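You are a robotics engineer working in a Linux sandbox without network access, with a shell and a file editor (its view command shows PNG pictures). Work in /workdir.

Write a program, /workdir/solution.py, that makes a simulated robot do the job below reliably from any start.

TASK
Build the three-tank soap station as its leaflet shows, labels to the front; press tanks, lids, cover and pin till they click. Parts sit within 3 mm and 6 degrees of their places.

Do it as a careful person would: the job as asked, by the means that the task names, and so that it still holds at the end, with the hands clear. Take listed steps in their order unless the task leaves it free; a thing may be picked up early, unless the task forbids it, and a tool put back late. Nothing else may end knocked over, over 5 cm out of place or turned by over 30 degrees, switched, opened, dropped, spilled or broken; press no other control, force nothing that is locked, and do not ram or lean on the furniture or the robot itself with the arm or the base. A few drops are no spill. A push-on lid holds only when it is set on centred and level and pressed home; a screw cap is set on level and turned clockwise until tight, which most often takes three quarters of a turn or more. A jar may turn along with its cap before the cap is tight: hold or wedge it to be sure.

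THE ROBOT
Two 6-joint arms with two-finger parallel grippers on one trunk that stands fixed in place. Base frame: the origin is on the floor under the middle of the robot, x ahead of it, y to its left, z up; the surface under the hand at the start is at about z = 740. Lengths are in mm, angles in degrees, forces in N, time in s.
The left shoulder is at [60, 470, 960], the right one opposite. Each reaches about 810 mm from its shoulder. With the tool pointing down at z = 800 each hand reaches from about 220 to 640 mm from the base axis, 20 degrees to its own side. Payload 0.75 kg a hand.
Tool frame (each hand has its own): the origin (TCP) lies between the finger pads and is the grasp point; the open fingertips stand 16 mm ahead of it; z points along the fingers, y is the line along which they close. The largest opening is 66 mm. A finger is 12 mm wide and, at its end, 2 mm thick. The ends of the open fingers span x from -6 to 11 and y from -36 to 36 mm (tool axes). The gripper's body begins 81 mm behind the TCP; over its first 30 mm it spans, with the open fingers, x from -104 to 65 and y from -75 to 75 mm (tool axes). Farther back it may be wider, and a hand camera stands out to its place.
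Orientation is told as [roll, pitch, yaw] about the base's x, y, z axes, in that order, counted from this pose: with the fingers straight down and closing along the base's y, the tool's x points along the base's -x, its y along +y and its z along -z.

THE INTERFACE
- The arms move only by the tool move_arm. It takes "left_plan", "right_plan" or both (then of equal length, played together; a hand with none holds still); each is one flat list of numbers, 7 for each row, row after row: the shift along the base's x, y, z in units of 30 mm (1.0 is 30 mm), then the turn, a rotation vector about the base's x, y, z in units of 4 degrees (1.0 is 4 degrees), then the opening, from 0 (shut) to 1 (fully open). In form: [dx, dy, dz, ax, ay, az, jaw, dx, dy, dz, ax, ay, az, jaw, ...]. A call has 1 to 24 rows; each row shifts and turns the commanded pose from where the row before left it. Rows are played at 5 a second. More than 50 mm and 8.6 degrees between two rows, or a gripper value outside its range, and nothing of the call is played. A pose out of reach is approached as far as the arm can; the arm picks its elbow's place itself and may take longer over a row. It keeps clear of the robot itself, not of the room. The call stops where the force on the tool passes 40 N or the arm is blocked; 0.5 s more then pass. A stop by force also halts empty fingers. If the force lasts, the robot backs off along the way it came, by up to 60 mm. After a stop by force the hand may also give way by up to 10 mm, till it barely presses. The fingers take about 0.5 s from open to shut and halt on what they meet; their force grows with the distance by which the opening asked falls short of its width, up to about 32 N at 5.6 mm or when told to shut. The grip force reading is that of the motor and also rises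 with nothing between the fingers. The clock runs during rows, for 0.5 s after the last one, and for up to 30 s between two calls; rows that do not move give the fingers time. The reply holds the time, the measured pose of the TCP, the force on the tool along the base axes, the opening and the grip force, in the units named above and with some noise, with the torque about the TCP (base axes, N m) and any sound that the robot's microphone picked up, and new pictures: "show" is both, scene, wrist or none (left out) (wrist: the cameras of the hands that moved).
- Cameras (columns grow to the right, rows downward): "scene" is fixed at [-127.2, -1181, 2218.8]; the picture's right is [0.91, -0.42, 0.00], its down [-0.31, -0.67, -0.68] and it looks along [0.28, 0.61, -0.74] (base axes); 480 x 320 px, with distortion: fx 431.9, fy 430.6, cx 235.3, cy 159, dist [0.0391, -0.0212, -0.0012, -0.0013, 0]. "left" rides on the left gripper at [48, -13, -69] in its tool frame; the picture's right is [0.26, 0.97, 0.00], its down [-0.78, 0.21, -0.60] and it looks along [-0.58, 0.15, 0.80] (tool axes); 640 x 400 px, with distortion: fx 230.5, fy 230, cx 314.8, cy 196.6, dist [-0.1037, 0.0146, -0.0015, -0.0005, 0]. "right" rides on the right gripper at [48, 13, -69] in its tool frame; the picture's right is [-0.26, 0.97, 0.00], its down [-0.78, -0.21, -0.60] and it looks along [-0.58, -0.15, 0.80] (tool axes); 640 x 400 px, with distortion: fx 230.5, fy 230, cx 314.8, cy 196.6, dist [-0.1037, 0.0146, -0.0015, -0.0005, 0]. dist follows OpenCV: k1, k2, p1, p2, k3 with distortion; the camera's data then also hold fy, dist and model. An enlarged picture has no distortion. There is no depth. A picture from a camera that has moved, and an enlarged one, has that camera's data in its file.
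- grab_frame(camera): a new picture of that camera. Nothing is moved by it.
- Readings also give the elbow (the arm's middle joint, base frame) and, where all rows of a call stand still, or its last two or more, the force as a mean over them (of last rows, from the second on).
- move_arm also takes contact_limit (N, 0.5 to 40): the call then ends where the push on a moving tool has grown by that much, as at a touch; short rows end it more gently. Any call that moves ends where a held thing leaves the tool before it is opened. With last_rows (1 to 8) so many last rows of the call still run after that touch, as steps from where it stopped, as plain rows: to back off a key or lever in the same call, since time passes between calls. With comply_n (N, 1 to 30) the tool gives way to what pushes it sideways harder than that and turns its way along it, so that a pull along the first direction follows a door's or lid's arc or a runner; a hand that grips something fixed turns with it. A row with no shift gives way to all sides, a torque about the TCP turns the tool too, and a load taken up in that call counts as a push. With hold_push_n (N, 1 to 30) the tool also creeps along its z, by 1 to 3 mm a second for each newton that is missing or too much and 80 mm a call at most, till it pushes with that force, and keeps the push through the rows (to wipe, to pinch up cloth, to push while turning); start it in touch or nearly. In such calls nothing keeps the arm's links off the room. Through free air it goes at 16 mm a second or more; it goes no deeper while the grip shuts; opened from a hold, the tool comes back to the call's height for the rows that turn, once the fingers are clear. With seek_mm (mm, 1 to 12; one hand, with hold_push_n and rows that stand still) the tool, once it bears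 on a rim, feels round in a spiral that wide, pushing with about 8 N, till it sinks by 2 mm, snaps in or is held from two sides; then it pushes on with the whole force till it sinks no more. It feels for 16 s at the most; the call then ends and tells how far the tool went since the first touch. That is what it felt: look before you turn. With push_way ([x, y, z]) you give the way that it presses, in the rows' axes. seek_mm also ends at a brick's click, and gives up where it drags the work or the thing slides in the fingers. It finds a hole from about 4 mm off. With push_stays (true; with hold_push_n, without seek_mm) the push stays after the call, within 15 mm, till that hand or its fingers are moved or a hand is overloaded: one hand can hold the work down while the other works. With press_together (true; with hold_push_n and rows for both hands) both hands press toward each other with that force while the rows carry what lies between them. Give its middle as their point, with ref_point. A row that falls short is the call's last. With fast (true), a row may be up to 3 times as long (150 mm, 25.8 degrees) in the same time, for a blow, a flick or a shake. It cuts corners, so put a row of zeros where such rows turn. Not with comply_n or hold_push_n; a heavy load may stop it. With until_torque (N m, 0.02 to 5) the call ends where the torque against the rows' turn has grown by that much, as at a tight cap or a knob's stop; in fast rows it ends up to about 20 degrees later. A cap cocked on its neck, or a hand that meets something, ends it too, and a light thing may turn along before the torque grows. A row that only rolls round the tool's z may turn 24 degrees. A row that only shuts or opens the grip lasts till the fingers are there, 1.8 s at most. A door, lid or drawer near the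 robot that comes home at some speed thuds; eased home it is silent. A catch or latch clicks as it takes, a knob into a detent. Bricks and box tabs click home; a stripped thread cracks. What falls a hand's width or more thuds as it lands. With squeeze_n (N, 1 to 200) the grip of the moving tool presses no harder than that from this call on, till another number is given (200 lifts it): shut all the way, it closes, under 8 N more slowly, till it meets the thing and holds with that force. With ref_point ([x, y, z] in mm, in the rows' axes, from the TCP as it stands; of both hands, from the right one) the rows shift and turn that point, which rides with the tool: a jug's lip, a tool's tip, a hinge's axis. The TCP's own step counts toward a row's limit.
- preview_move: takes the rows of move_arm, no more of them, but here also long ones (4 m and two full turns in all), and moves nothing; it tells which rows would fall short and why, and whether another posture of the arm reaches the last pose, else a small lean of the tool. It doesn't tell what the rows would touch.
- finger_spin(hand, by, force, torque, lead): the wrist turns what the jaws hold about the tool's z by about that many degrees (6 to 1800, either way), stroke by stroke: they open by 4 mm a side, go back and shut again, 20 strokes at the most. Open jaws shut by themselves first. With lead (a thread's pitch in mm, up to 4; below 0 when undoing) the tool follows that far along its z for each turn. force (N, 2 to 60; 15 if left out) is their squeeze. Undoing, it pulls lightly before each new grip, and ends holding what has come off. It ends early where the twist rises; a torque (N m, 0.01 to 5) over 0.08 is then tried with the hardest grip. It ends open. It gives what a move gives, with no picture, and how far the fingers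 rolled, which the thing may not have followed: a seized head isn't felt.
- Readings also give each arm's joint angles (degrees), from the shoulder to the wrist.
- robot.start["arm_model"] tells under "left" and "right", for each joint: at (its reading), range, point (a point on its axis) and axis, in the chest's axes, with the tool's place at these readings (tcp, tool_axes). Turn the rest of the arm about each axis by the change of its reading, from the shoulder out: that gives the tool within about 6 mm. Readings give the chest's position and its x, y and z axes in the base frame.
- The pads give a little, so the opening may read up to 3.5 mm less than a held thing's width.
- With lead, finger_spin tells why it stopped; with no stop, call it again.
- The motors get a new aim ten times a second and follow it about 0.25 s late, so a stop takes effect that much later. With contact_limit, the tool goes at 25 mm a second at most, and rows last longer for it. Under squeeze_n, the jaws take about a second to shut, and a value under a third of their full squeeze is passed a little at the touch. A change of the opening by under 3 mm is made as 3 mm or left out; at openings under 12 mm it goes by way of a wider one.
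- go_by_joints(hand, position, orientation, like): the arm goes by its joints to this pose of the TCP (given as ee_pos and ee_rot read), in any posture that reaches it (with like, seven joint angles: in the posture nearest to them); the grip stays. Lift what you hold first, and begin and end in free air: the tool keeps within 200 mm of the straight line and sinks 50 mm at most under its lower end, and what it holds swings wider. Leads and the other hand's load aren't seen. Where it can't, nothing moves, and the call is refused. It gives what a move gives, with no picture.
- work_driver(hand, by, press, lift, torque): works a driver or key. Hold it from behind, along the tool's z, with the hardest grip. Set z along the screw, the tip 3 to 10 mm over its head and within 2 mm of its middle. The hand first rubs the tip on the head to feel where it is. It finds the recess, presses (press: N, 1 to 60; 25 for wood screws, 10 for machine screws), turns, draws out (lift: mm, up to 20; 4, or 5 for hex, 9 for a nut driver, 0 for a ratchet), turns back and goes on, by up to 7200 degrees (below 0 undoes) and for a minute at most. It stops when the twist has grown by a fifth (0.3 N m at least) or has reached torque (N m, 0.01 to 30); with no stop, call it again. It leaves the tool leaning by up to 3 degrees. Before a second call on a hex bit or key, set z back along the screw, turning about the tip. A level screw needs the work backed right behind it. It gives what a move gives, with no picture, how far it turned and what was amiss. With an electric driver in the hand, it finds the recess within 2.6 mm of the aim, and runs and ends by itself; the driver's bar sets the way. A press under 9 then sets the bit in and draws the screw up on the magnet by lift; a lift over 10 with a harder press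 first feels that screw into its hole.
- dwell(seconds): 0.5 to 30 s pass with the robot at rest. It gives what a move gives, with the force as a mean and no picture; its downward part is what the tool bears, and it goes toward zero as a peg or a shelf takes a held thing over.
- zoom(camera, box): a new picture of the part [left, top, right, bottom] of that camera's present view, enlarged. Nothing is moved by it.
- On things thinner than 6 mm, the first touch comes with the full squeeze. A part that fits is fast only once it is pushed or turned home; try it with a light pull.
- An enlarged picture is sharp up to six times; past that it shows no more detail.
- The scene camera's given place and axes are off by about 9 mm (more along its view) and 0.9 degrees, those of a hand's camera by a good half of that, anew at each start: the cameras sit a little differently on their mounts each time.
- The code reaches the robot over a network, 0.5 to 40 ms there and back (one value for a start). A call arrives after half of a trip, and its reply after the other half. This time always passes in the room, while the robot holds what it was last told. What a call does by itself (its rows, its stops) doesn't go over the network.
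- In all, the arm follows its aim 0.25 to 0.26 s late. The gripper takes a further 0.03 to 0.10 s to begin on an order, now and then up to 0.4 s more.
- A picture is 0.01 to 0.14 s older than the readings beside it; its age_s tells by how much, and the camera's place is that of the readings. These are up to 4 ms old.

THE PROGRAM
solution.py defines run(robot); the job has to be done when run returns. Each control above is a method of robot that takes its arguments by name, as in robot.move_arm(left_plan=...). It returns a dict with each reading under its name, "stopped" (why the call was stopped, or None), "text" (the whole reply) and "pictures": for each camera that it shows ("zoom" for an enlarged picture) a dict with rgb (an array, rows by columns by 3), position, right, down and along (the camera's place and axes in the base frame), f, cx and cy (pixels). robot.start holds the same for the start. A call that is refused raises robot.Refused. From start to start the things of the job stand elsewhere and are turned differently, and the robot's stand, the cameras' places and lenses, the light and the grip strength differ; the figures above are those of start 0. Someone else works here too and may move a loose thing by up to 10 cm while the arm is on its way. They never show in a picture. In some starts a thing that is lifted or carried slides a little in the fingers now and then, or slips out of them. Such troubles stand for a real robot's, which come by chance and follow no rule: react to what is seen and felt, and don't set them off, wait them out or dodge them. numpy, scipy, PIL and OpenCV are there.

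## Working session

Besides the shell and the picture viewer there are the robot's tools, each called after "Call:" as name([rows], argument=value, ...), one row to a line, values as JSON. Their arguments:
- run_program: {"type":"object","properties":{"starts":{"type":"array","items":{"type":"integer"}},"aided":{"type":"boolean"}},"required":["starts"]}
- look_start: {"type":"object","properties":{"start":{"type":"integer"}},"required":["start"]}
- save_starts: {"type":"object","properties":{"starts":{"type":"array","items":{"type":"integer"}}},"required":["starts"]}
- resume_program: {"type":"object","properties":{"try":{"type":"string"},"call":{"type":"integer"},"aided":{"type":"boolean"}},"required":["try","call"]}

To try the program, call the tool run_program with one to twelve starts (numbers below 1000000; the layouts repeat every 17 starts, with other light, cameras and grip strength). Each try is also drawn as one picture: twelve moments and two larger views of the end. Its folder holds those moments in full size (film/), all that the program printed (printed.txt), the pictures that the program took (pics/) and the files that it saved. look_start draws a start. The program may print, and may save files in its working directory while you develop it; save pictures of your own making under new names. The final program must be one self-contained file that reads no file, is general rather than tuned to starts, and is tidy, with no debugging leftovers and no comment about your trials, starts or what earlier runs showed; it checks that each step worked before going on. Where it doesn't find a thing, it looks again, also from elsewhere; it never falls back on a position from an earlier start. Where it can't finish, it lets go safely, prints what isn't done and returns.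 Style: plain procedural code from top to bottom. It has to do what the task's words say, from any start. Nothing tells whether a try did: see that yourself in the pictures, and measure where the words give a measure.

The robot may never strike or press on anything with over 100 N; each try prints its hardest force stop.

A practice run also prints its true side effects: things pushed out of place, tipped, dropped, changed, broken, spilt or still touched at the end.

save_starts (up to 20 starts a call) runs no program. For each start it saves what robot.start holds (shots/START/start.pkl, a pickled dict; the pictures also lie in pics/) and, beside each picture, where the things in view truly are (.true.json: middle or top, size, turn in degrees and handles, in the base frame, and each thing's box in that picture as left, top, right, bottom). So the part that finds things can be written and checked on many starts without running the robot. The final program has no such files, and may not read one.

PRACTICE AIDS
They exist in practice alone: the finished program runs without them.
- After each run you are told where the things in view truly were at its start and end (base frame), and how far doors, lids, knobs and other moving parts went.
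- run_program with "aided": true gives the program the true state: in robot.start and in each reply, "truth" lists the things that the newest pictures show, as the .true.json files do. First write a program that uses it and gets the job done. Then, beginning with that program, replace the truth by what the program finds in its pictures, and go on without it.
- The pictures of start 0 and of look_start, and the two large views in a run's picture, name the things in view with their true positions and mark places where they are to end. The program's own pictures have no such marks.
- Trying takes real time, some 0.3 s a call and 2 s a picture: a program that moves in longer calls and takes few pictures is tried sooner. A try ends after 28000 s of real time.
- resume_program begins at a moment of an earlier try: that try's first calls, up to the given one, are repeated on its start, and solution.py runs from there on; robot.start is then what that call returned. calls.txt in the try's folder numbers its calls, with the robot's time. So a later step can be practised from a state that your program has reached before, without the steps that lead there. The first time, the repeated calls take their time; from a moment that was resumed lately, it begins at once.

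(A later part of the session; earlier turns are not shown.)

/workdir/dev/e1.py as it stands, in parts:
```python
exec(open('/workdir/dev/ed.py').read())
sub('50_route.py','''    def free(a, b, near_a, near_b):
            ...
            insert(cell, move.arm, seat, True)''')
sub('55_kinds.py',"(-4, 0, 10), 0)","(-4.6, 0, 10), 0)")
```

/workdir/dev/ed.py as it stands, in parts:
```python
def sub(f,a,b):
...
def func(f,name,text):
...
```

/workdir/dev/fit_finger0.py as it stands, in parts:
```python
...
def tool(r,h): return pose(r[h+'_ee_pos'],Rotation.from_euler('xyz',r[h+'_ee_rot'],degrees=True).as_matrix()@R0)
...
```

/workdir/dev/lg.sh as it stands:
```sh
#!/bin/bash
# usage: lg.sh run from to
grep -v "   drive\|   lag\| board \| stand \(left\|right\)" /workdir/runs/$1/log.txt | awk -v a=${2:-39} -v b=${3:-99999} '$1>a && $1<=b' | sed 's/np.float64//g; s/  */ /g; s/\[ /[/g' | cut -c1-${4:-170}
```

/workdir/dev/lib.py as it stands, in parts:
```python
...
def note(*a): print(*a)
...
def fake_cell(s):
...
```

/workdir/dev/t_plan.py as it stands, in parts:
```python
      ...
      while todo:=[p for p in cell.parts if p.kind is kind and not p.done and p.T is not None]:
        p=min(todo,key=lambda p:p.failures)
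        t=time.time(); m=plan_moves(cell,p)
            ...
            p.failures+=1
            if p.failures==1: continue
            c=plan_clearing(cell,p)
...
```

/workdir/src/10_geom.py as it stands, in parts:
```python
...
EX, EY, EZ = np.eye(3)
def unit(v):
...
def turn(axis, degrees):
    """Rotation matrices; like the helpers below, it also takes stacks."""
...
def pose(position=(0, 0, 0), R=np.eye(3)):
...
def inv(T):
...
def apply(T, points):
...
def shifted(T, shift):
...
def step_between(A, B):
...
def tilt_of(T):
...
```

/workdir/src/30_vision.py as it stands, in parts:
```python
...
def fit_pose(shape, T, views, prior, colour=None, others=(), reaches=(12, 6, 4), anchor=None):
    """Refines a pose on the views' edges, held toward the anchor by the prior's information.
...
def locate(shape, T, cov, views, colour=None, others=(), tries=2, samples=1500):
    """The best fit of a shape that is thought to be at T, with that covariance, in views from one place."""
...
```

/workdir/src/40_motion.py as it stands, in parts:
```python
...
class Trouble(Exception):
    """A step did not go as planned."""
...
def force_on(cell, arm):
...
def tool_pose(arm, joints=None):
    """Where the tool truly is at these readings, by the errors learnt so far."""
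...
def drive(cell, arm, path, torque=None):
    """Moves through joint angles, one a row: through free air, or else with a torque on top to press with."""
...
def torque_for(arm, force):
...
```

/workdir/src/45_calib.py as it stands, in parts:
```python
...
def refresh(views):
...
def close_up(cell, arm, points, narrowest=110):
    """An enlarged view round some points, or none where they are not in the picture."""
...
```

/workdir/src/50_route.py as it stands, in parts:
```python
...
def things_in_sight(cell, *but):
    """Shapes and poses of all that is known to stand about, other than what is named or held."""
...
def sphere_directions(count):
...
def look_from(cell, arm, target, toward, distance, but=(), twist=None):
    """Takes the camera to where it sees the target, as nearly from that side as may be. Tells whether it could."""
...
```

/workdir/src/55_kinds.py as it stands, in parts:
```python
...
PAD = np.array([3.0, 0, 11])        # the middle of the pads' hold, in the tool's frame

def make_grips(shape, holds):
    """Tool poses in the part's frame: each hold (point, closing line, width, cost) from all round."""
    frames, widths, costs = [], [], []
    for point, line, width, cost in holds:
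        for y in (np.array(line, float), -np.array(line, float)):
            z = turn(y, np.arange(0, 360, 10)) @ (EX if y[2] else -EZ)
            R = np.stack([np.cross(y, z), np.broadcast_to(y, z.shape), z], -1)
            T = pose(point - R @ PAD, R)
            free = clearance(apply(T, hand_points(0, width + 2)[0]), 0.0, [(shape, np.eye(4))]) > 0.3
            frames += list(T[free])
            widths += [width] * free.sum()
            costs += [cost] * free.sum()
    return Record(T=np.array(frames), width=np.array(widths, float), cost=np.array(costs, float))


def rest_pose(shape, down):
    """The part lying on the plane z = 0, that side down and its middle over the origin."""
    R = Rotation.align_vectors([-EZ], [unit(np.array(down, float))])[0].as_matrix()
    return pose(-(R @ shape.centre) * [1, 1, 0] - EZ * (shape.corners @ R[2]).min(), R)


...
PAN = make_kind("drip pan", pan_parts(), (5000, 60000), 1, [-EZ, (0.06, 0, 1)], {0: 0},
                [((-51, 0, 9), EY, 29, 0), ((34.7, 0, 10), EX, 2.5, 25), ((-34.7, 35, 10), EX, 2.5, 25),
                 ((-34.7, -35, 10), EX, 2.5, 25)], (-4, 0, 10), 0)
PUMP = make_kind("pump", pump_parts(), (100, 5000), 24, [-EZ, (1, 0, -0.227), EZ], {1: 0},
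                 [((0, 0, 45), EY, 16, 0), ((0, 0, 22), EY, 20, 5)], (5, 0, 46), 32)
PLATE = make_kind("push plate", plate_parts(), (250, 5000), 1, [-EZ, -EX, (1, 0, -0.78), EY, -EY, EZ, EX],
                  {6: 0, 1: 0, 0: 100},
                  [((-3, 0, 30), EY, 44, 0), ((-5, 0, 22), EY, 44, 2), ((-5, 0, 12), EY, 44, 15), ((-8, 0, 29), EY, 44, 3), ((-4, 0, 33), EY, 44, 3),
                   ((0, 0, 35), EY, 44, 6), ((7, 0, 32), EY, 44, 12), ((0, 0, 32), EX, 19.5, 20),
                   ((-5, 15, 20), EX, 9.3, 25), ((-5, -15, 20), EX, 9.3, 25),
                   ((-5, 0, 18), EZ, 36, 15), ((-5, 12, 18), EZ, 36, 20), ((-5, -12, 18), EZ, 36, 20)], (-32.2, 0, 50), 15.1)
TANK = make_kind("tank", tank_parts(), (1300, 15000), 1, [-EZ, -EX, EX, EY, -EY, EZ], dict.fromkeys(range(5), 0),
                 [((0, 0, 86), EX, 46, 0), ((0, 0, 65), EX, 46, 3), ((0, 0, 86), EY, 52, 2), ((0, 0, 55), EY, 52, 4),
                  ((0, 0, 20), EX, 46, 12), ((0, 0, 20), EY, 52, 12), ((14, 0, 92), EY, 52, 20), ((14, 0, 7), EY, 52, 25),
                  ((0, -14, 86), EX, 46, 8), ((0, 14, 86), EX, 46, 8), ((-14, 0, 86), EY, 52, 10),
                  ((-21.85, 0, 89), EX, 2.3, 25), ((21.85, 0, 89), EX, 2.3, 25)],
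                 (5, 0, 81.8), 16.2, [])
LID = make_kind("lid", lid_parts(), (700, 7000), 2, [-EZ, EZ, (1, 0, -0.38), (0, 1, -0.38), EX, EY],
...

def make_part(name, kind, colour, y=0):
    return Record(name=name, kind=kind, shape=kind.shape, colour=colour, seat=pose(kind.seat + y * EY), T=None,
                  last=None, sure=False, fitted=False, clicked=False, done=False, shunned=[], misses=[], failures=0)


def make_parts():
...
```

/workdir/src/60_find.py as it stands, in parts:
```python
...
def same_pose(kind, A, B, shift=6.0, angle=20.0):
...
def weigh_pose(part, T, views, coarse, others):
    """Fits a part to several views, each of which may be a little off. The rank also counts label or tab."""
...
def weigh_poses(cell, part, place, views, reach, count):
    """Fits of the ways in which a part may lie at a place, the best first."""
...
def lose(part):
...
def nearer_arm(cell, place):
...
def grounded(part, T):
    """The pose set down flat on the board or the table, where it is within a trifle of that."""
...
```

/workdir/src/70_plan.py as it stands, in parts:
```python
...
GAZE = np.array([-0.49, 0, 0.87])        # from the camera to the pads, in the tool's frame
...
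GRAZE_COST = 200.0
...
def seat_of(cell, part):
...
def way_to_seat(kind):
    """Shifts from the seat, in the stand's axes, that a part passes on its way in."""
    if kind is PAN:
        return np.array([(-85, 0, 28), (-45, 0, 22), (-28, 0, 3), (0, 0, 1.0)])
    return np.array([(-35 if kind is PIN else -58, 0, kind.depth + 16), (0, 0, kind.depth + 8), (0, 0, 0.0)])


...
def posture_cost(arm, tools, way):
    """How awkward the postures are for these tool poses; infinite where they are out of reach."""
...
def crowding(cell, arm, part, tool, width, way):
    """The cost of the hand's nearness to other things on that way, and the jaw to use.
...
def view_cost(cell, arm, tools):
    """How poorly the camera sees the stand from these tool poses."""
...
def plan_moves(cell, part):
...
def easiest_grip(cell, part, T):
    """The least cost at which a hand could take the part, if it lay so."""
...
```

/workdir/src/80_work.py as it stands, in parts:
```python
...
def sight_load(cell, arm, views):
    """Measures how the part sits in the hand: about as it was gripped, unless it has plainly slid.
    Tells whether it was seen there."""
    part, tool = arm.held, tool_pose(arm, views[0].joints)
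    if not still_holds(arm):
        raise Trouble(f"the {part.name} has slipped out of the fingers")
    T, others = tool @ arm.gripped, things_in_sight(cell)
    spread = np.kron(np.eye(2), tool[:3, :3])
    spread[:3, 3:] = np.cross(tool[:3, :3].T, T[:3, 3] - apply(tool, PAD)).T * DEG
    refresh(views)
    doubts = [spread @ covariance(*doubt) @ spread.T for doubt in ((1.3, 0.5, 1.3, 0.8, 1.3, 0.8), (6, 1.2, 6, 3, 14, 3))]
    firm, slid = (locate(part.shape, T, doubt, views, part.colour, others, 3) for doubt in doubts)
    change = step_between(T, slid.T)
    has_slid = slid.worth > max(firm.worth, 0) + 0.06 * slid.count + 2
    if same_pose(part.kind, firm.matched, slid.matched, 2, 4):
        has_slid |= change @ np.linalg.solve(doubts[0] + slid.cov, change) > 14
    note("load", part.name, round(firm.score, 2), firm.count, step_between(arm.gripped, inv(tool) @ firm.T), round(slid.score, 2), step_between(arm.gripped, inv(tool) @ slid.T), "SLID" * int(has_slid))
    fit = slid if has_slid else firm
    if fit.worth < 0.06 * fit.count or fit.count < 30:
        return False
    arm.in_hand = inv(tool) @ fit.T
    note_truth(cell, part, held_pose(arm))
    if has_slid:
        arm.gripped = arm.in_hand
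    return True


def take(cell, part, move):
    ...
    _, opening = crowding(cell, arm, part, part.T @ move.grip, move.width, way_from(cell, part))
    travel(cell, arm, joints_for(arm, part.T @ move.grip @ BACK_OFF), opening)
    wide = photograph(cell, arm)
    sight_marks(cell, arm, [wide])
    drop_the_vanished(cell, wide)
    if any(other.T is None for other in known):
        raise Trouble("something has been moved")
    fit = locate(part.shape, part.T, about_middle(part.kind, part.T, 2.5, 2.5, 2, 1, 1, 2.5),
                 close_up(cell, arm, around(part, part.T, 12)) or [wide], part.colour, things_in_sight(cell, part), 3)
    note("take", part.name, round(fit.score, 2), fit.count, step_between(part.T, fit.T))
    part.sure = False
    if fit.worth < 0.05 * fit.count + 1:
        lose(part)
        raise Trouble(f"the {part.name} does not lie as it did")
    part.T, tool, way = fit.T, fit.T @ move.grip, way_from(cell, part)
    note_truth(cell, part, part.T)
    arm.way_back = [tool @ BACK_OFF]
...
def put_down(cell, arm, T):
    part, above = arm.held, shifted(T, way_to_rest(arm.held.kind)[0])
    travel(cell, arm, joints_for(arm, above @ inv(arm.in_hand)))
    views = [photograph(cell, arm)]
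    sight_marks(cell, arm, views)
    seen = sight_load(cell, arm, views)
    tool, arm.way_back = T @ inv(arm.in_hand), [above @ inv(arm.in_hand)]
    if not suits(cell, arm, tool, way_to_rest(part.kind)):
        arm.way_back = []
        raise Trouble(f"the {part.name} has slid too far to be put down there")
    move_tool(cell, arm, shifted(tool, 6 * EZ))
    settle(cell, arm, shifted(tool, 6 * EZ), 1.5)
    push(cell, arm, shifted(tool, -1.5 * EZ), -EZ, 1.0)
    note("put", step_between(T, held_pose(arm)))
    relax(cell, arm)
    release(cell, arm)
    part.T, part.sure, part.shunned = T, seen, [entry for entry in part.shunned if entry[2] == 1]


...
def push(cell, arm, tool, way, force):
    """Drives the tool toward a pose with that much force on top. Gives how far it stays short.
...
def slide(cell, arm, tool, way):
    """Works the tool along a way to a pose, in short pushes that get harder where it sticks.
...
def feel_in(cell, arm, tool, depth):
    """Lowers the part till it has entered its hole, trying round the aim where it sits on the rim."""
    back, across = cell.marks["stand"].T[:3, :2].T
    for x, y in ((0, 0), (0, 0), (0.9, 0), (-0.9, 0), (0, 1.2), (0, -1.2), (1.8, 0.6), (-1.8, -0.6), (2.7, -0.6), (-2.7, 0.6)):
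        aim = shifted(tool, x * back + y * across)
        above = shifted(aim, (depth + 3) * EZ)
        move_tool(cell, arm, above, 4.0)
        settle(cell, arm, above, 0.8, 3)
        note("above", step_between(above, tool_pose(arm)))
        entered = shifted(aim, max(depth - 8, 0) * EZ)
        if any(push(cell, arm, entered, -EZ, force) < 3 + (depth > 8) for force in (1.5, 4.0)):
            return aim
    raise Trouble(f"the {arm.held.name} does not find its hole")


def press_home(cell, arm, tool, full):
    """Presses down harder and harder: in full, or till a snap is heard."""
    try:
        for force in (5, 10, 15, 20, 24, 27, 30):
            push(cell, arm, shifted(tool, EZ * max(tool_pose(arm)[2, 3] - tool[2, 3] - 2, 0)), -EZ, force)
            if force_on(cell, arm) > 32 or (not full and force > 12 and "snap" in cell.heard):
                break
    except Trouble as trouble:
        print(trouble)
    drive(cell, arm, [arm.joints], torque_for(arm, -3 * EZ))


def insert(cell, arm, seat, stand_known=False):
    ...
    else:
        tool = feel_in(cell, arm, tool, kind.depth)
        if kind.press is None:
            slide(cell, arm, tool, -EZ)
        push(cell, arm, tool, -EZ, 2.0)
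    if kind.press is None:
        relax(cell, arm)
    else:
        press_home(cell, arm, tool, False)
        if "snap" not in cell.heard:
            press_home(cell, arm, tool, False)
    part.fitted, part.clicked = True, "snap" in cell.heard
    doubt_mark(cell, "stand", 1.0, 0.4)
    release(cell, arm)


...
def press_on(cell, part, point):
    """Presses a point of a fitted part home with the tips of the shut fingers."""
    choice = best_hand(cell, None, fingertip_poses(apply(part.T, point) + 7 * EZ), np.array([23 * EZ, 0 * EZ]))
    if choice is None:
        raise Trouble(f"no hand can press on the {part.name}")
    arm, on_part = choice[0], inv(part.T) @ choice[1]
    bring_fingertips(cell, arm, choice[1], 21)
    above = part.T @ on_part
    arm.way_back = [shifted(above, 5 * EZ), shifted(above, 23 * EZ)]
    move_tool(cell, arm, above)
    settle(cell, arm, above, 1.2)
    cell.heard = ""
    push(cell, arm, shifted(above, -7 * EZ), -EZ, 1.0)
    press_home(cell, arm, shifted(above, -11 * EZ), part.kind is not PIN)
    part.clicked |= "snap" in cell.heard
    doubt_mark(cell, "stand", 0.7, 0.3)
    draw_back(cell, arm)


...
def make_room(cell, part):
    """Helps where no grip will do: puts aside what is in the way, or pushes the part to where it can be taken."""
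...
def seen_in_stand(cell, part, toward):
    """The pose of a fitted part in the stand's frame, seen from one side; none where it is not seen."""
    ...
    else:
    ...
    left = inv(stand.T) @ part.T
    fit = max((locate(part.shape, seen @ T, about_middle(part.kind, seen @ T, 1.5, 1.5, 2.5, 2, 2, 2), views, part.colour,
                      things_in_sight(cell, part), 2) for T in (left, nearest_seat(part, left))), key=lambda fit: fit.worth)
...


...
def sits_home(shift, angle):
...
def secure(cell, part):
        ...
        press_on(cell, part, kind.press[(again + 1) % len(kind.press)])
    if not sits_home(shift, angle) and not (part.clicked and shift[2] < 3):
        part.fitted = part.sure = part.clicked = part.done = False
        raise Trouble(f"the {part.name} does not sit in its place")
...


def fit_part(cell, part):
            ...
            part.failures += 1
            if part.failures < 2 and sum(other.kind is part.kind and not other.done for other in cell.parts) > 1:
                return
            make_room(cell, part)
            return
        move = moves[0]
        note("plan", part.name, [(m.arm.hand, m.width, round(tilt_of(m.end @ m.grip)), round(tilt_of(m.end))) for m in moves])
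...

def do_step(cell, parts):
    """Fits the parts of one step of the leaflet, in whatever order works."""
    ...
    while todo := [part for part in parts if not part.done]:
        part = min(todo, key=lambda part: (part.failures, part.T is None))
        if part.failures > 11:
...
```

```bash
cd /workdir; export OMP_NUM_THREADS=1 OPENBLAS_NUM_THREADS=1; cat dev/ed.py; cat > /tmp/e.py <<'E'
exec(open('/workdir/dev/ed.py').read())
sub('55_kinds','''def make_part(name, kind, colour, y=0):
    return Record(name=name, kind=kind, shape=kind.shape, colour=colour, seat=pose(kind.seat + y * EY), T=None,
                  last=None, sure=False, fitted=False, clicked=False, done=False, shunned=[], misses=[], failures=0)''',
'''def make_part(name, kind, colour, y=0):
    """The tint is the colour to follow it by from near, where a tank's glossy walls look grey."""
    return Record(name=name, kind=kind, shape=kind.shape, colour=colour, tint=None if kind is TANK else colour,
                  seat=pose(kind.seat + y * EY), T=None, last=None, sure=False, ambiguous=False, fitted=False,
                  clicked=False, done=False, shunned=[], misses=[], failures=0)''')
sub('60_find','''    if kind is PAN:
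        other_way = max(fits, key=lambda fit: fit.rank).T @ pose(R=turn(EZ, 180))
        fits.append(weigh_pose(part, other_way, views, coarse, others))
''','''    best, middle = max(fits, key=lambda fit: fit.rank).T, pose(kind.shape.centre * (kind is TANK))
    for axis in {PAN.name: [EZ], TANK.name: [EX, EY, EZ]}.get(kind.name, []):
        other_way = best @ middle @ pose(R=turn(axis, 180)) @ inv(middle)
        if kind is PAN or not any(same_pose(kind, fit.T, other_way, 2, 4) for fit in fits):
            fits.append(weigh_pose(part, other_way, views, coarse, others))
''')
func('60_find','inspect','''def inspection_views(arm, part):
    """Targets, sides and distances to look from: steeply from round the part, then flatly at its far sides."""
    place = apply(part.T, part.shape.centre)
    axes = np.argsort(np.abs(part.T[2, :3]))[:2]
    ends = part.T[:3, axes].T * (part.shape.high - part.shape.centre)[axes, None] * [1, 1, 0]
    ends = np.vstack([ends, -ends])
    sides = unit(ends) @ turn(EZ, 20)
    steep = [(place, side + EZ, 165 + 0.6 * part.shape.radius) for side in sides[np.argsort(-sides @ (arm.shoulder - place))]]
    flat = [(place + end, unit(end) + 0.3 * EZ, distance) for distance in (210, 320)
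            for end in ends[np.argsort(-np.linalg.norm(ends, axis=1), kind="stable")][:2]]
    return steep + (flat if part.kind is TANK else []) + [(place, EZ, 165 + 0.6 * part.shape.radius)]


def inspect(cell, part):
    """Looks closely at a part from several sides, till it is plain how it lies."""
    place = apply(part.T, part.shape.centre)
    arm, views, fits = nearer_arm(cell, place), [], []
    for target, side, distance in inspection_views(arm, part):
        if not look_from(cell, arm, target, side, distance, [part]):
            continue
        views += close_up(cell, arm, place + (part.shape.radius + 12) * sphere_directions(30))
        if len(views) < 2:
            continue
        refresh(views)
        fits = weigh_poses(cell, part, place, views, 10, 8)
        rival = max([fit.rank for fit in fits if not same_pose(part.kind, fit.T, fits[0].T)], default=0)
        note("inspect", part.name, len(views), round(fits[0].score, 2), round(fits[0].worth), round(fits[0].rank), round(rival), round(tilt_of(fits[0].T)))
        part.ambiguous = fits[0].rank - max(rival, 0) < 30 + 0.02 * fits[0].rank
        if not part.ambiguous or fits[0].worth < 10 * (len(views) - 3):
            break
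    if not fits or fits[0].worth < 12 + 0.03 * fits[0].count:
        lose(part)
        part.misses.append(place)
        raise Trouble(f"the {part.name} is not where it seemed to be")
    part.T, part.sure = grounded(part, fits[0].T), True
''')
sub('80_work','''    firm, slid = (locate(part.shape, T, doubt, views, part.colour, others, 3) for doubt in doubts)
    change = step_between(T, slid.T)
    has_slid = slid.worth > max(firm.worth, 0) + 0.06 * slid.count + 2
    if same_pose(part.kind, firm.matched, slid.matched, 2, 4):
        has_slid |= change @ np.linalg.solve(doubts[0] + slid.cov, change) > 14
''','''    firm, slid = (locate(part.shape, T, doubt, views, part.tint, others, 3) for doubt in doubts)
    change = step_between(T, slid.T)
    has_slid = slid.worth > max(firm.worth, 0) + 0.06 * slid.count + 2
    if same_pose(part.kind, firm.matched, slid.matched, 2, 4):
        has_slid |= change @ np.linalg.solve(doubts[0] + slid.cov, change) > 14
    elif has_slid:
        by_light = [fit_pose(part.shape, fit.matched, views, np.linalg.inv(doubts[0]), None, others, (4,)) for fit in (firm, slid)]
        has_slid = by_light[1].worth > by_light[0].worth
''')
sub('80_work','or [wide], part.colour, things_in_sight(cell, part), 3)','or [wide], part.tint, things_in_sight(cell, part), 3)')
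sub('80_work','2, 2, 2), views, part.colour,','2, 2, 2), views, part.tint,')
sub('80_work','''    part.T, part.sure, part.shunned = T, seen, [entry for entry in part.shunned if entry[2] == 1]''',
'''    part.T, part.sure = T, seen and not part.ambiguous
    part.shunned = [entry for entry in part.shunned if entry[2] == 1]''')
sub('80_work','''    """Lowers the part till it has entered its hole, trying round the aim where it sits on the rim."""''','''    """Lowers the part till it is nearly down in its hole, trying round the aim where it sits on the rim or jams."""''')
sub('80_work','''        if any(push(cell, arm, entered, -EZ, force) < 3 + (depth > 8) for force in (1.5, 4.0)):
            return aim
''','''        if any(push(cell, arm, entered, -EZ, force) < 3 + (depth > 8) for force in (1.5, 4.0)):
            if slide(cell, arm, shifted(aim, 4 * EZ), -EZ):
                return aim
''')
func('80_work','press_home','''def snapped(cell):
    return cell.heard.rfind("snap") > cell.heard.rfind("pop")


def press_home(cell, arm, tool, full):
    """Presses down harder and harder: in full, or till a snap is heard. Tells whether something bore the push."""
    short = 0
    try:
        for force in (5, 10, 15, 20, 24, 27, 30):
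            short = push(cell, arm, shifted(tool, EZ * max(tool_pose(arm)[2, 3] - tool[2, 3] - 2, 0)), -EZ, force)
            if short < -4.5 or force_on(cell, arm) > 32 or (not full and force > 12 and snapped(cell)):
                break
    except Trouble as trouble:
        print(trouble)
    drive(cell, arm, [arm.joints], torque_for(arm, -3 * EZ))
    return short >= -4.5
''')
sub('80_work','''    else:
        press_home(cell, arm, tool, False)
        if "snap" not in cell.heard:
            press_home(cell, arm, tool, False)
    part.fitted, part.clicked = True, "snap" in cell.heard
''','''    elif press_home(cell, arm, tool, False) and not snapped(cell):
        press_home(cell, arm, tool, False)
    part.fitted, part.clicked = True, snapped(cell)
''')
sub('80_work','''part.clicked |= "snap" in cell.heard''','''part.clicked = snapped(cell) or (part.clicked and "pop" not in cell.heard)''')
sub('80_work','''    if not sits_home(shift, angle) and not (part.clicked and shift[2] < 3):
''','''    if not (part.clicked and shift[2] < 3) and not (sits_home(shift, angle) and kind is not TANK):
''')
E
python3 /tmp/e.py; (python3 dev/t_plan.py 9 15 3 1 2 5 7 14 > /tmp/a.txt &  python3 dev/t_plan.py 0 4 6 8 10 11 12 13 16 > /tmp/b.txt; wait); cat /tmp/a.txt /tmp/b.txt | sed 's/pump[^ ]* //g; s/plate[^ ]* //g'
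```

```text
def sub(f,a,b):
    f='/workdir/src/'+f; s=open(f).read(); assert a in s,(f,a); open(f,'w').write(s.replace(a,b))
def func(f,name,text):
    import re
    f='/workdir/src/'+f; s=open(f).read(); a=s.index('def '+name+'('); m=re.search(r'\n\n\n',s[a:]); b=a+m.start() if m else len(s.rstrip('\n'))
    open(f,'w').write(s[:a]+text.strip('\n')+s[b:] if text else s[:a-3]+s[b:])
9 pan:L29/0>R29/20 tankl*:R52/80>R46/40 tanks:R2/40 tankg:R2/20 lidl:R52/40 lids:R46/30>L46/50 lidg:R52/10>R46/30 cover:R20/40 pin*:R26/60 27s
15 [clear green push R44/40] pan:L29/10>R29/10 tankl:R52/30 tanks:R2/30 tankg:R2/10 lidl:R52/30 lids:R46/40 lidg:R46/20 cover:R50/40 pin*:R26/90 18s
3 pan:L29/30 tanks:R52/30>L2/30 tankg:R2/30 [nudge right [ 42. -25.   0.] tilt 36 31s] tankl*:NONE(77s) lidl:R52/50 lids:R46/30>L46/40 lidg:R52/30>R46/40 cover:R20/50 pin*:L26/90 131s
1 pan:L29/0>R29/10 tankl:R46/30 tanks:R2/30 tankg:R46/10 lidl:R46/30 lids:R46/40 lidg:R46/20 cover:R50/40 pin*:R26/100 19s
2 pan:L29/0>R29/10 tankl:R46/30 tanks*:R52/90>R2/30 tankg:R46/10 lidl:R52/30 lids:R46/40 lidg:R46/20 cover:R50/40 pin*:R26/100 21s
5 pan:L29/30 tankl*:R52/20>R52/60>R46/30 tanks*:R52/90>R2/30 tankg:R46/10 lidl:R46/30 lids:R46/40 lidg:R46/20 cover:R50/40 pin*:L26/90 16s
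7 pan:L29/30 tankl*:R52/80>R46/30 tanks:R2/30 tankg:R46/10 lidl:R46/30 lids:R46/40 lidg:R46/20 cover:R50/40 pin*:R26/90 15s
14 pan:L29/30 tankl:R46/30 tanks*:R52/90>R2/30 tankg:R46/10 lidl:R46/30 lids:R46/40 lidg:R52/20>R46/20 cover:R50/40 pin*:L26/90 23s
0 pan:L29/20 tankl:R46/30 tanks*:R52/90>R46/30 tankg:R46/10 lidl:R46/20 lids:R46/30 lidg:R46/0 cover:R50/30 pin*:R26/19>L26/90 25s
4 pan:L29/30>R29/10 [nudge left [ 0. 49.  0.] tilt 23 20s] tankl*:R52/70>R46/30 tanks:R46/30 tankg:R46/10 lidl:R46/10 lids:R46/20 lidg:R52/10>R46/30 cover:R50/30 pin*:R26/70 42s
6 [clear gel lid R46/20] pan:L2/0>R29/10 tankl:R46/30 tanks*:R52/80>R46/20 tankg:R46/10 lidl:R46/10 lids:R46/20 lidg:R46/10 cover:R50/30 pin*:R26/100 19s
8 pan:L29/10 tankl:R46/30 tanks:R2/30 tankg:R46/10 lidl:R46/30 lids:R46/40 lidg:R46/10 cover:R50/30 pin*:R26/9>L26/90 15s
10 pan:L29/30>L29/20>R29/40 tankl:R46/30 tanks:R46/30 tankg:R46/10 lidl:R46/10 lids:R46/20 lidg:R46/10 cover:R50/30 pin*:R26/90 14s
11 [clear gel lid R46/10] pan:L2/0>R29/10 tankl*:R52/10>R52/50>R46/30 tanks*:R52/80>R46/20 tankg:R46/10 lidl:R46/10 lids:R46/20 lidg:R46/10 cover:R50/30 pin*:R26/90 31s
12 [clear green push R44/0] pan:L29/20>L29/20>R29/10 tankl:R46/30 tanks*:R52/70>R46/20 tankg:R46/10 lidl:R46/10 lids:R46/20 lidg:R46/20 cover:R50/30 pin*:R26/80 19s
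13 pan:L29/10 tankl:R46/30 tanks*:R52/90>L46/10 tankg:R46/10 lidl:R46/30 lids:R46/40 lidg:R46/50 cover:R50/30 pin*:L26/100 17s
16 pan:L29/30 tankl:R46/30 tanks:R2/30 tankg:R46/10 lidl:R46/30 lids:R46/40 lidg:R46/50 cover:R50/40 pin*:R26/100 22sTraceback (most recent call last):
  File "/tmp/e.py", line 2, in <module>
    sub('55_kinds','''def make_part(name, kind, colour, y=0):
    ~~~^^^^^^^^^^^^^^^^^^^^^^^^^^^^^^^^^^^^^^^^^^^^^^^^^^^^^^
        return Record(name=name, kind=kind, shape=kind.shape, colour=colour, seat=pose(kind.seat + y * EY), T=None,
        ^^^^^^^^^^^^^^^^^^^^^^^^^^^^^^^^^^^^^^^^^^^^^^^^^^^^^^^^^^^^^^^^^^^^^^^^^^^^^^^^^^^^^^^^^^^^^^^^^^^^^^^^^^^
    ...<4 lines>...
                      seat=pose(kind.seat + y * EY), T=None, last=None, sure=False, ambiguous=False, fitted=False,
                      ^^^^^^^^^^^^^^^^^^^^^^^^^^^^^^^^^^^^^^^^^^^^^^^^^^^^^^^^^^^^^^^^^^^^^^^^^^^^^^^^^^^^^^^^^^^^
                      clicked=False, done=False, shunned=[], misses=[], failures=0)''')
                      ^^^^^^^^^^^^^^^^^^^^^^^^^^^^^^^^^^^^^^^^^^^^^^^^^^^^^^^^^^^^^^^^^
  File "<string>", line 2, in sub
FileNotFoundError: [Errno 2] No such file or directory: '/workdir/src/55_kinds'
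```

```bash
cd /workdir; export OMP_NUM_THREADS=1 OPENBLAS_NUM_THREADS=1; sed -i "s#f='/workdir/src/'+f;#f='/workdir/src/'+f.replace('.py','')+'.py';#" dev/ed.py; python3 /tmp/e.py; cat > dev/t_seat.py <<'E'
exec(open('/workdir/dev/lib.py').read())
def seat_options(cell,part):
    kind=part.kind; G=kind.grips; S=seat_of(cell,part); way=way_to_seat(kind)@S[:3,:3].T; out=[]
    for arm in cell.arms:
        tools=S@G.T; c=posture_cost(arm,tools,way)+G.cost+view_cost(cell,arm,shifted(tools,way[0]))+45*(1+tools[:,2,:3]@GAZE)
        for g in np.flatnonzero(np.isfinite(c)):
            cr,_=crowding(cell,arm,part,tools[g],G.width[g],way)
            if cr<GRAZE_COST: out.append((c[g]+cr,arm.hand[0].upper(),G.width[g],apply(G.T[g],PAD).round(),180-tilt_of(tools[g])))
    return sorted(out,key=lambda o:o[0])
if __name__=='__main__':
  for s in map(int,sys.argv[1:]):
    cell=fake_cell(s)
    for p in cell.parts:
        p.T=seat_of(cell,p) if p.kind in(PAN,PUMP,PLATE) else None
    tanks=[p for p in cell.parts if p.kind is TANK]
    for p in tanks:
        for nb in (0,1):
            for q in tanks: q.T=seat_of(cell,q) if nb and q is not p else None
            o=seat_options(cell,p)
            print(s,p.name[:4],'last ' if nb else 'first',len(o),' '.join('%s%d(%d,%d,%d)/%d=%d'%(x[1],x[2],*x[3],x[4]+.5,x[0]) for x in o[:5]),flush=True)
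E
python3 dev/t_seat.py 3 9 > /tmp/a.txt & python3 dev/t_seat.py 15 1; wait; cat /tmp/a.txt
```

```text
15 loti first 88 R52(0,0,86)/30=10 R52(0,0,86)/40=10 R52(0,0,86)/50=12 R52(0,0,55)/30=12 R52(0,0,55)/40=12
15 loti last  14 R46(0,0,86)/30=24 R46(0,0,86)/40=27 R2(-22,0,89)/30=38 R46(0,-14,86)/30=39 R46(0,14,86)/30=46
15 soap first 15 R46(0,0,20)/40=59 R46(0,-14,86)/40=68 R46(0,0,65)/40=70 R2(-22,0,89)/40=98 R2(-22,0,89)/30=102
15 soap last  5 R2(-22,0,89)/30=102 R2(-22,0,89)/40=105 R2(-22,0,89)/30=155 R46(0,0,86)/40=172 R46(0,14,86)/40=296
15 gel  first 15 R46(0,14,86)/20=26 R46(0,0,86)/20=31 R2(-22,0,89)/10=43 R46(0,14,86)/20=46 R2(-22,0,89)/10=50
15 gel  last  15 R46(0,14,86)/20=26 R46(0,0,86)/20=31 R2(-22,0,89)/10=43 R46(0,14,86)/20=46 R2(-22,0,89)/10=50
1 loti first 126 R52(0,0,86)/30=9 R52(0,0,86)/40=10 R46(0,0,86)/30=10 R52(0,0,86)/50=11 R52(0,0,55)/30=11
1 loti last  19 R46(0,0,86)/30=16 R46(0,14,86)/30=20 R46(0,0,86)/40=26 R46(0,0,65)/20=36 R2(-22,0,89)/20=36
1 soap first 21 R46(0,0,65)/40=42 R46(0,-14,86)/40=52 R46(0,0,20)/40=53 R2(-22,0,89)/30=58 R46(0,0,20)/30=83
1 soap last  10 R2(-22,0,89)/30=58 L2(-22,0,89)/30=87 R2(-22,0,89)/30=93 R2(-22,0,89)/40=104 R46(0,0,86)/40=122
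1 gel  first 22 R46(0,14,86)/20=20 R46(0,0,86)/10=21 R46(0,0,86)/20=28 R46(0,0,86)/10=30 R46(0,14,86)/20=34
1 gel  last  21 R46(0,14,86)/20=20 R46(0,0,86)/10=21 R46(0,0,86)/20=28 R46(0,0,86)/10=30 R46(0,14,86)/20=34
3 loti first 106 L52(0,0,86)/60=17 R52(0,0,86)/60=17 L52(0,0,55)/60=19 R52(0,0,55)/60=19 L52(0,0,86)/70=21
3 loti last  0 
3 soap first 1 L2(-22,0,89)/30=109
3 soap last  1 L2(-22,0,89)/30=109
3 gel  first 1 R2(-22,0,89)/30=109
3 gel  last  1 R2(-22,0,89)/30=109
9 loti first 75 R52(0,0,86)/40=11 R52(0,0,86)/50=12 R52(0,0,55)/40=13 R52(0,0,55)/50=14 R52(0,0,86)/60=15
9 loti last  3 R46(0,0,86)/40=43 R2(-22,0,89)/30=68 R46(0,-14,86)/30=143
9 soap first 6 R46(0,0,65)/50=201 R46(0,-14,86)/50=217 R46(0,0,86)/60=240 R46(0,14,86)/60=274 R2(-22,0,89)/40=279
9 soap last  1 R2(-22,0,89)/40=286
9 gel  first 5 R2(-22,0,89)/20=65 R2(-22,0,89)/30=86 R46(0,0,86)/20=156 R2(-22,0,89)/10=204 R2(22,0,89)/30=205
9 gel  last  5 R2(-22,0,89)/20=65 R2(-22,0,89)/30=86 R46(0,0,86)/20=156 R2(-22,0,89)/10=204 R2(22,0,89)/30=205
```

```bash
cd /workdir; export OMP_NUM_THREADS=1 OPENBLAS_NUM_THREADS=1; cat > dev/t_x.py <<'E'
__name__='x'
exec(open('/workdir/dev/t_seat.py').read())
src=open('/workdir/src/55_kinds.py').read(); src=src[src.index('def make_grips'):src.index('def rest_pose')].replace('np.arange(0, 360, 10)','np.arange(0, 360, 5)'); exec(src)
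H=[((-21.85,y,z),EX,2.3,0) for y in (-16,-8,0,8,16) for z in (89,93)]+[((0,y,z),EX,46,0) for y in (-20,-14,0,14,20) for z in (86,93)]
H+=[((x,0,z),EY,52,0) for x in (-14,-19,-21,0) for z in (86,93,96)]+[((x,y,z),EY,2.3,0) for x in (-8,4) for y in(-24.85,24.85) for z in (89,94)]
TANK.grips=make_grips(TANK.shape,H); print(len(TANK.grips.T))
for s in map(int,sys.argv[1:]):
    cell=fake_cell(s)
    for p in cell.parts:
        p.T=seat_of(cell,p) if p.kind in(PAN,PUMP,PLATE) else None
    tanks=[p for p in cell.parts if p.kind is TANK]
    for p in tanks:
        for nb in (0,1):
            if nb==0 and p is tanks[0]: continue
            for q in tanks: q.T=seat_of(cell,q) if nb and q is not p else None
            o=seat_options(cell,p); seen=set(); u=[]
            for x in o:
                k=(x[1],x[2],*x[3])
                if k not in seen: seen.add(k); u.append(x)
            print(s,p.name[:4],'last ' if nb else 'first',len(o),' '.join('%s%d(%d,%d,%d)/%d=%d'%(x[1],x[2],*x[3],x[4]+.5,x[0]) for x in u[:9]),flush=True)
E
python3 dev/t_x.py 3 > /tmp/a.txt & python3 dev/t_x.py 9; wait; cat /tmp/a.txt
```

```text
3284
9 loti last  78 R2(-22,0,93)/35=16 R2(-22,0,89)/35=20 R2(-22,8,93)/35=23 R2(-22,8,89)/35=25 R46(0,0,93)/45=26 R2(-22,-8,93)/30=33 R46(0,-14,93)/45=35 R46(0,0,86)/40=43 R2(-22,16,89)/35=43
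9 soap first 52 R2(4,-25,94)/45=37 R2(4,-25,89)/40=108 R2(-22,0,93)/50=180 L2(4,-25,94)/55=188 R2(-22,8,89)/50=191 R2(-22,8,93)/50=204 R46(0,-14,86)/50=209 R46(0,-20,93)/45=211 R2(-22,16,89)/55=222
9 soap last  1 R2(-22,0,89)/40=261
9 gel  first 100 R2(4,25,89)/35=8 R2(4,25,94)/35=8 R2(-22,16,93)/25=15 R2(-22,16,89)/25=15 R2(-22,8,93)/25=17 R46(0,14,93)/35=26 R46(0,20,93)/35=28 R2(-22,8,89)/20=30 R2(-8,25,94)/30=30
9 gel  last  72 R2(-22,16,93)/25=15 R2(-22,16,89)/25=15 R2(-22,8,93)/25=17 R46(0,14,93)/35=26 R46(0,20,93)/35=28 R2(-22,8,89)/20=30 R2(-22,0,93)/20=35 R2(-22,0,89)/25=37 R46(0,20,86)/30=43
3284
3 loti last  46 L2(-22,0,93)/40=87 R2(-22,0,93)/40=87 L46(0,20,93)/45=91 R46(0,-20,93)/45=91 L52(-21,0,96)/50=101 R52(-21,0,96)/50=101 L46(0,14,93)/45=105 R46(0,-14,93)/45=105 L2(-22,-8,89)/40=134
3 soap first 33 L2(4,-25,94)/45=10 L2(4,-25,89)/40=18 L2(-22,-8,93)/35=49 L2(-22,-16,89)/30=70 L2(-22,-16,93)/30=72 L2(-22,-8,89)/30=84 L2(-22,0,89)/30=84 L2(-22,0,93)/30=89 L46(0,-14,93)/35=137
3 soap last  18 L2(-22,-8,93)/35=49 L2(-22,-16,89)/30=70 L2(-22,-16,93)/30=72 L2(-22,-8,89)/30=84 L2(-22,0,89)/30=84 L2(-22,0,93)/30=89 L46(0,-14,93)/35=137 L46(0,-20,93)/35=187
3 gel  first 33 R2(4,25,94)/45=10 R2(4,25,89)/40=18 R2(-22,8,93)/35=49 R2(-22,16,89)/30=70 R2(-22,16,93)/30=72 R2(-22,8,89)/30=84 R2(-22,0,89)/30=84 R2(-22,0,93)/30=89 R46(0,14,93)/35=137
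3 gel  last  18 R2(-22,8,93)/35=49 R2(-22,16,89)/30=70 R2(-22,16,93)/30=72 R2(-22,8,89)/30=84 R2(-22,0,89)/30=84 R2(-22,0,93)/30=89 R46(0,14,93)/35=137 R46(0,20,93)/35=187
```

```bash
cd /workdir; export OMP_NUM_THREADS=1 OPENBLAS_NUM_THREADS=1; cat > /tmp/e.py <<'E'
exec(open('/workdir/dev/ed.py').read())
sub('55_kinds','z = turn(y, np.arange(0, 360, 10)) @','z = turn(y, np.arange(0, 360, 10 if width > 3 else 5)) @')
sub('55_kinds','''                  ((-21.85, 0, 89), EX, 2.3, 25), ((21.85, 0, 89), EX, 2.3, 25)],
''','''                  ((0, -16, 92), EX, 46, 30), ((0, 16, 92), EX, 46, 30), ((-21.85, 0, 89), EX, 2.3, 25), ((21.85, 0, 89), EX, 2.3, 25)]
                 + [((-21.85, y, 92.5), EX, 2.3, 35) for y in (-10, 0, 10)] + [((4, y, 92), EY, 2.3, 35) for y in (-24.85, 24.85)],
''')
sub('80_work','''            if part.failures < 2 and sum(other.kind is part.kind and not other.done for other in cell.parts) > 1:
                return
            make_room(cell, part)
            return
''','''            others_first = any(other.kind is part.kind and not other.done for other in cell.parts if other is not part)
            if part.failures > 1 or part.kind is TANK or not others_first:
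                make_room(cell, part)
            return
''')
sub('80_work','''def do_step(cell, parts):''','''def next_part(cell, parts):
    """The part that has given the least trouble. Tanks go in farthest first, while there is room to lean the hand."""
    def rank(part):
        seat = seat_of(cell, part)[:3, 3]
        remote = np.linalg.norm(seat - nearer_arm(cell, seat).shoulder)
        return part.failures // (5 if part.kind is TANK else 1), part.T is None, -remote

    return min(parts, key=rank)


def do_step(cell, parts):''')
sub('80_work','''part = min(todo, key=lambda part: (part.failures, part.T is None))''','''part = next_part(cell, todo)''')
E
python3 /tmp/e.py; sed -i 's/p=min(todo,key=lambda p:p.failures)/p=next_part(cell,todo)/; s/if p.failures==1: continue/if p.failures==1 and kind is not TANK: continue/' dev/t_plan.py; (python3 dev/t_plan.py 9 15 3 1 2 5 7 14 > /tmp/a.txt &  python3 dev/t_plan.py 0 4 6 8 10 11 12 13 16 > /tmp/b.txt; wait); cat /tmp/a.txt /tmp/b.txt | sed 's/pump[^ N]* //g; s/plate[^ N]* //g'
```

```text
9 pan:L29/0>R29/20 tanks:R2/50 tankl*:R52/80>R46/40 tankg:R2/25 lids:R46/50 lidl:R46/10>R46/40 lidg:R52/10>R46/30 cover:R20/40 pin*:R26/60 32s
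15 [clear green push R44/40] pan:L29/10>R29/10 tanks:R2/35 tankl:R46/40 tankg:R2/15 lids:R46/40 lidl:R46/20 lidg:R46/20 cover:R50/40 pin*:R26/90 19s
3 pan:L29/30 tankl*:NONE(39s) tanks:R52/30>L2/35 tankg:R2/35 lidl:R52/50 lids:R46/30>L46/40 lidg:R52/30>R46/40 cover:R20/50 pin*:L26/90 64s
1 pan:L29/0>R29/10 tanks:R46/40 tankl:R46/30 tankg:R46/10 lids:R46/40 lidl:R46/30 lidg:R46/20 cover:R50/40 pin*:R26/100 18s
2 pan:L29/0>R29/10 tanks*:R52/90>R46/40 tankl:R46/30 tankg:R46/10 lids:R46/40 lidl:R46/20 lidg:R46/20 cover:R50/40 pin*:R26/100 24s
5 pan:L29/30 tanks*:R52/90>R46/40 tankl*:R52/20>R52/60>R46/30 tankg:R46/10 lids:R46/40 lidl:R46/30 lidg:R46/20 cover:R50/40 pin*:L26/90 21s
7 pan:L29/30 tanks:R46/40 tankl*:R52/80>R46/30 tankg:R46/10 lids:R46/40 lidl:R46/30 lidg:R46/20 cover:R50/40 pin*:R26/90 17s
14 pan:L29/30 tanks*:R52/90>R46/40 tankl:R46/30 tankg:R46/10 lids:R46/40 lidl:R46/30 lidg:R52/20>R46/20 cover:R50/40 pin*:L26/90 23s
0 pan:L29/20 tanks*:R52/90>R46/30 tankl:R46/30 tankg:R46/10 lids:R46/30 lidl:R46/20 lidg:R46/0 cover:R50/30 pin*:R26/19>L26/90 30s
4 pan:L29/30>R29/10 [nudge left [ 0. 49.  0.] tilt 23 20s] tanks:R46/30 tankl*:R52/70>R46/30 tankg:R46/10 lids:R46/20 lidl:R46/10 lidg:R52/10>R46/30 cover:R50/30 pin*:R26/70 44s
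6 [clear gel lid R46/20] pan:L2/5>R29/10 tanks*:R52/80>R46/20 tankl:R46/30 tankg:R46/10 lids:R46/20 lidl:R46/10 lidg:R46/10 cover:R50/30 pin*:R26/100 19s
8 pan:L29/10 tankl:R46/30 tanks:R2/30 tankg:R46/10 lidl:R46/30 lids:R46/40 lidg:R46/10 cover:R50/30 pin*:R26/9>L26/90 14s
10 pan:L29/30>L29/20>R29/40 tanks:R46/30 tankl:R46/30 tankg:R46/10 lids:R46/20 lidl:R46/10 lidg:R46/10 cover:R50/30 pin*:R26/90 14s
11 [clear gel lid R46/10] pan:L2/5>R29/10 tanks*:R52/80>R46/20 tankl*:R52/10>R52/50>R46/30 tankg:R46/10 lids:R46/20 lidl:R46/10 lidg:R46/10 cover:R50/30 pin*:R26/90 34s
12 [clear green push R44/0] pan:L29/20>L29/20>R29/10 tanks*:R52/70>R46/30 tankl:R46/30 tankg:R46/10 lids:R46/20 lidl:R46/10 lidg:R46/20 cover:R50/30 pin*:R26/80 20s
13 pan:L29/10 tankl:R46/30 tanks*:R52/90>L46/10 tankg:R46/10 lidl:R46/30 lids:R46/40 lidg:R46/50 cover:R50/30 pin*:L26/100 20s
16 pan:L29/30 tanks:R46/40 tankl:R46/30 tankg:R46/10 lids:R46/40 lidl:R46/30 lidg:R46/50 cover:R50/40 pin*:R26/100 23s
```

```bash
cd /workdir; export OMP_NUM_THREADS=1 OPENBLAS_NUM_THREADS=1; dev/lg.sh 025_start3 500 1000 200 | grep "plan\|nudge\|clear\|CHECK\|TROUBLE"; cat > dev/t_x.py <<'E'
exec(open('/workdir/dev/lib.py').read())
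cell=fake_cell(3)
for p in cell.parts:
    if p.kind in(PAN,PUMP,PLATE): p.T=seat_of(cell,p); p.fitted=p.done=True
    elif p.T is not None: print(p.name,apply(p.T,p.shape.centre).round(),round(tilt_of(p.T)),p.T[:3,2].round(1),p.T[:3,0].round(1))
part=[p for p in cell.parts if p.name=='lotion tank'][0]
print(easiest_grip(cell,part,part.T))
for gone in (['soap tank'],['gel tank'],['soap tank','gel tank'],['soap lid','gel lid','lotion lid','lock pin','top cover']):
    c=Record(**{**vars(cell),'parts':[p for p in cell.parts if p.name not in gone]}); m=plan_moves(c,part)
    print(gone,easiest_grip(c,part,part.T),m and [(x.arm.hand,x.width,round(180-tilt_of(x.end@x.grip))) for x in m])
im=np.full((500,1100,3),255,np.uint8)
for shape,T in things_in_sight(cell):
    for s in shape.solids:
        p=apply(T,s.points); cv2.polylines(im,[cv2.convexHull(np.c_[550-p[:,1],780-p[:,0]].astype(np.int32))],True,(0,0,0))
cv2.imwrite('dev/m.png',im)
E
python3 dev/t_x.py
```

```text
501 plan gel tank [('right', (46.0), 140, 0)]
638 TROUBLE the gel tank does not find its hole
651 CHECKPOINT lotion tank
651 nudge lotion tank right [42.4 -24.5 0. ] 36.27
664 nudged [-2.5 3.1 4.2 0.5 -0.3 0.7] [-8.5 -2. 4.3]
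666 CHECKPOINT gel tank
683 plan gel tank [('right', (46.0), 140, 0)]
790 TROUBLE the right arm stopped: stopped in row 1 (right hand): the force on the tool passed its limit at 40 N (the readings are from after the stop); the commanded pose is now the measured one
802 CHECKPOINT lotion tank
810 plan lotion tank [('right', (52.0), 140, 90), ('right', (52.0), 140, 0), ('right', (46.0), 140, 0)]
830 TROUBLE the right arm stopped: stopped in row 5 (right hand): the held thing left the tool; the commanded pose is now the measured one
830 CHECKPOINT gel tank
849 plan gel tank [('right', (46.0), 140, 0)]
890 CHECKPOINT lotion tank
905 plan lotion tank [('right', (52.0), 140, 90), ('right', (52.0), 90, 0), ('right', (46.0), 140, 0)]
926 plan lotion tank [('right', (52.0), 90, 0), ('right', (46.0), 140, 0)]
953 plan lotion tank [('right', (46.0), 140, 0)]
992 CHECKPOINT lotion lid
1000 plan lotion lid [('right', (52.0), 130, 0)]
lotion tank [ 628. -168.  773.] 90 [ 1.  -0.2  0. ] [-0.  0.  1.]
soap tank [ 640. -370.  799.] 0 [0. 0. 1.] [1. 0. 0.]
gel tank [ 640. -280.  799.] 0 [0. 0. 1.] [1. 0. 0.]
lotion lid [ 519. -386.  758.] 0 [0. 0. 1.] [-0.5 -0.9  0. ]
soap lid [ 534. -271.  758.] 0 [0. 0. 1.] [0.6 0.8 0. ]
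gel lid [ 490. -165.  758.] 0 [0. 0. 1.] [-0.6  0.8  0. ]
top cover [ 415. -280.  772.] 0 [0. 0. 1.] [1. 0. 0.]
lock pin [440. 115. 756.] 101 [-0.8  0.6 -0.2] [ 0.1 -0.1 -1. ]
inf
['soap tank'] inf None
['gel tank'] inf None
['soap tank', 'gel tank'] inf None
['soap lid', 'gel lid', 'lotion lid', 'lock pin', 'top cover'] inf None
```

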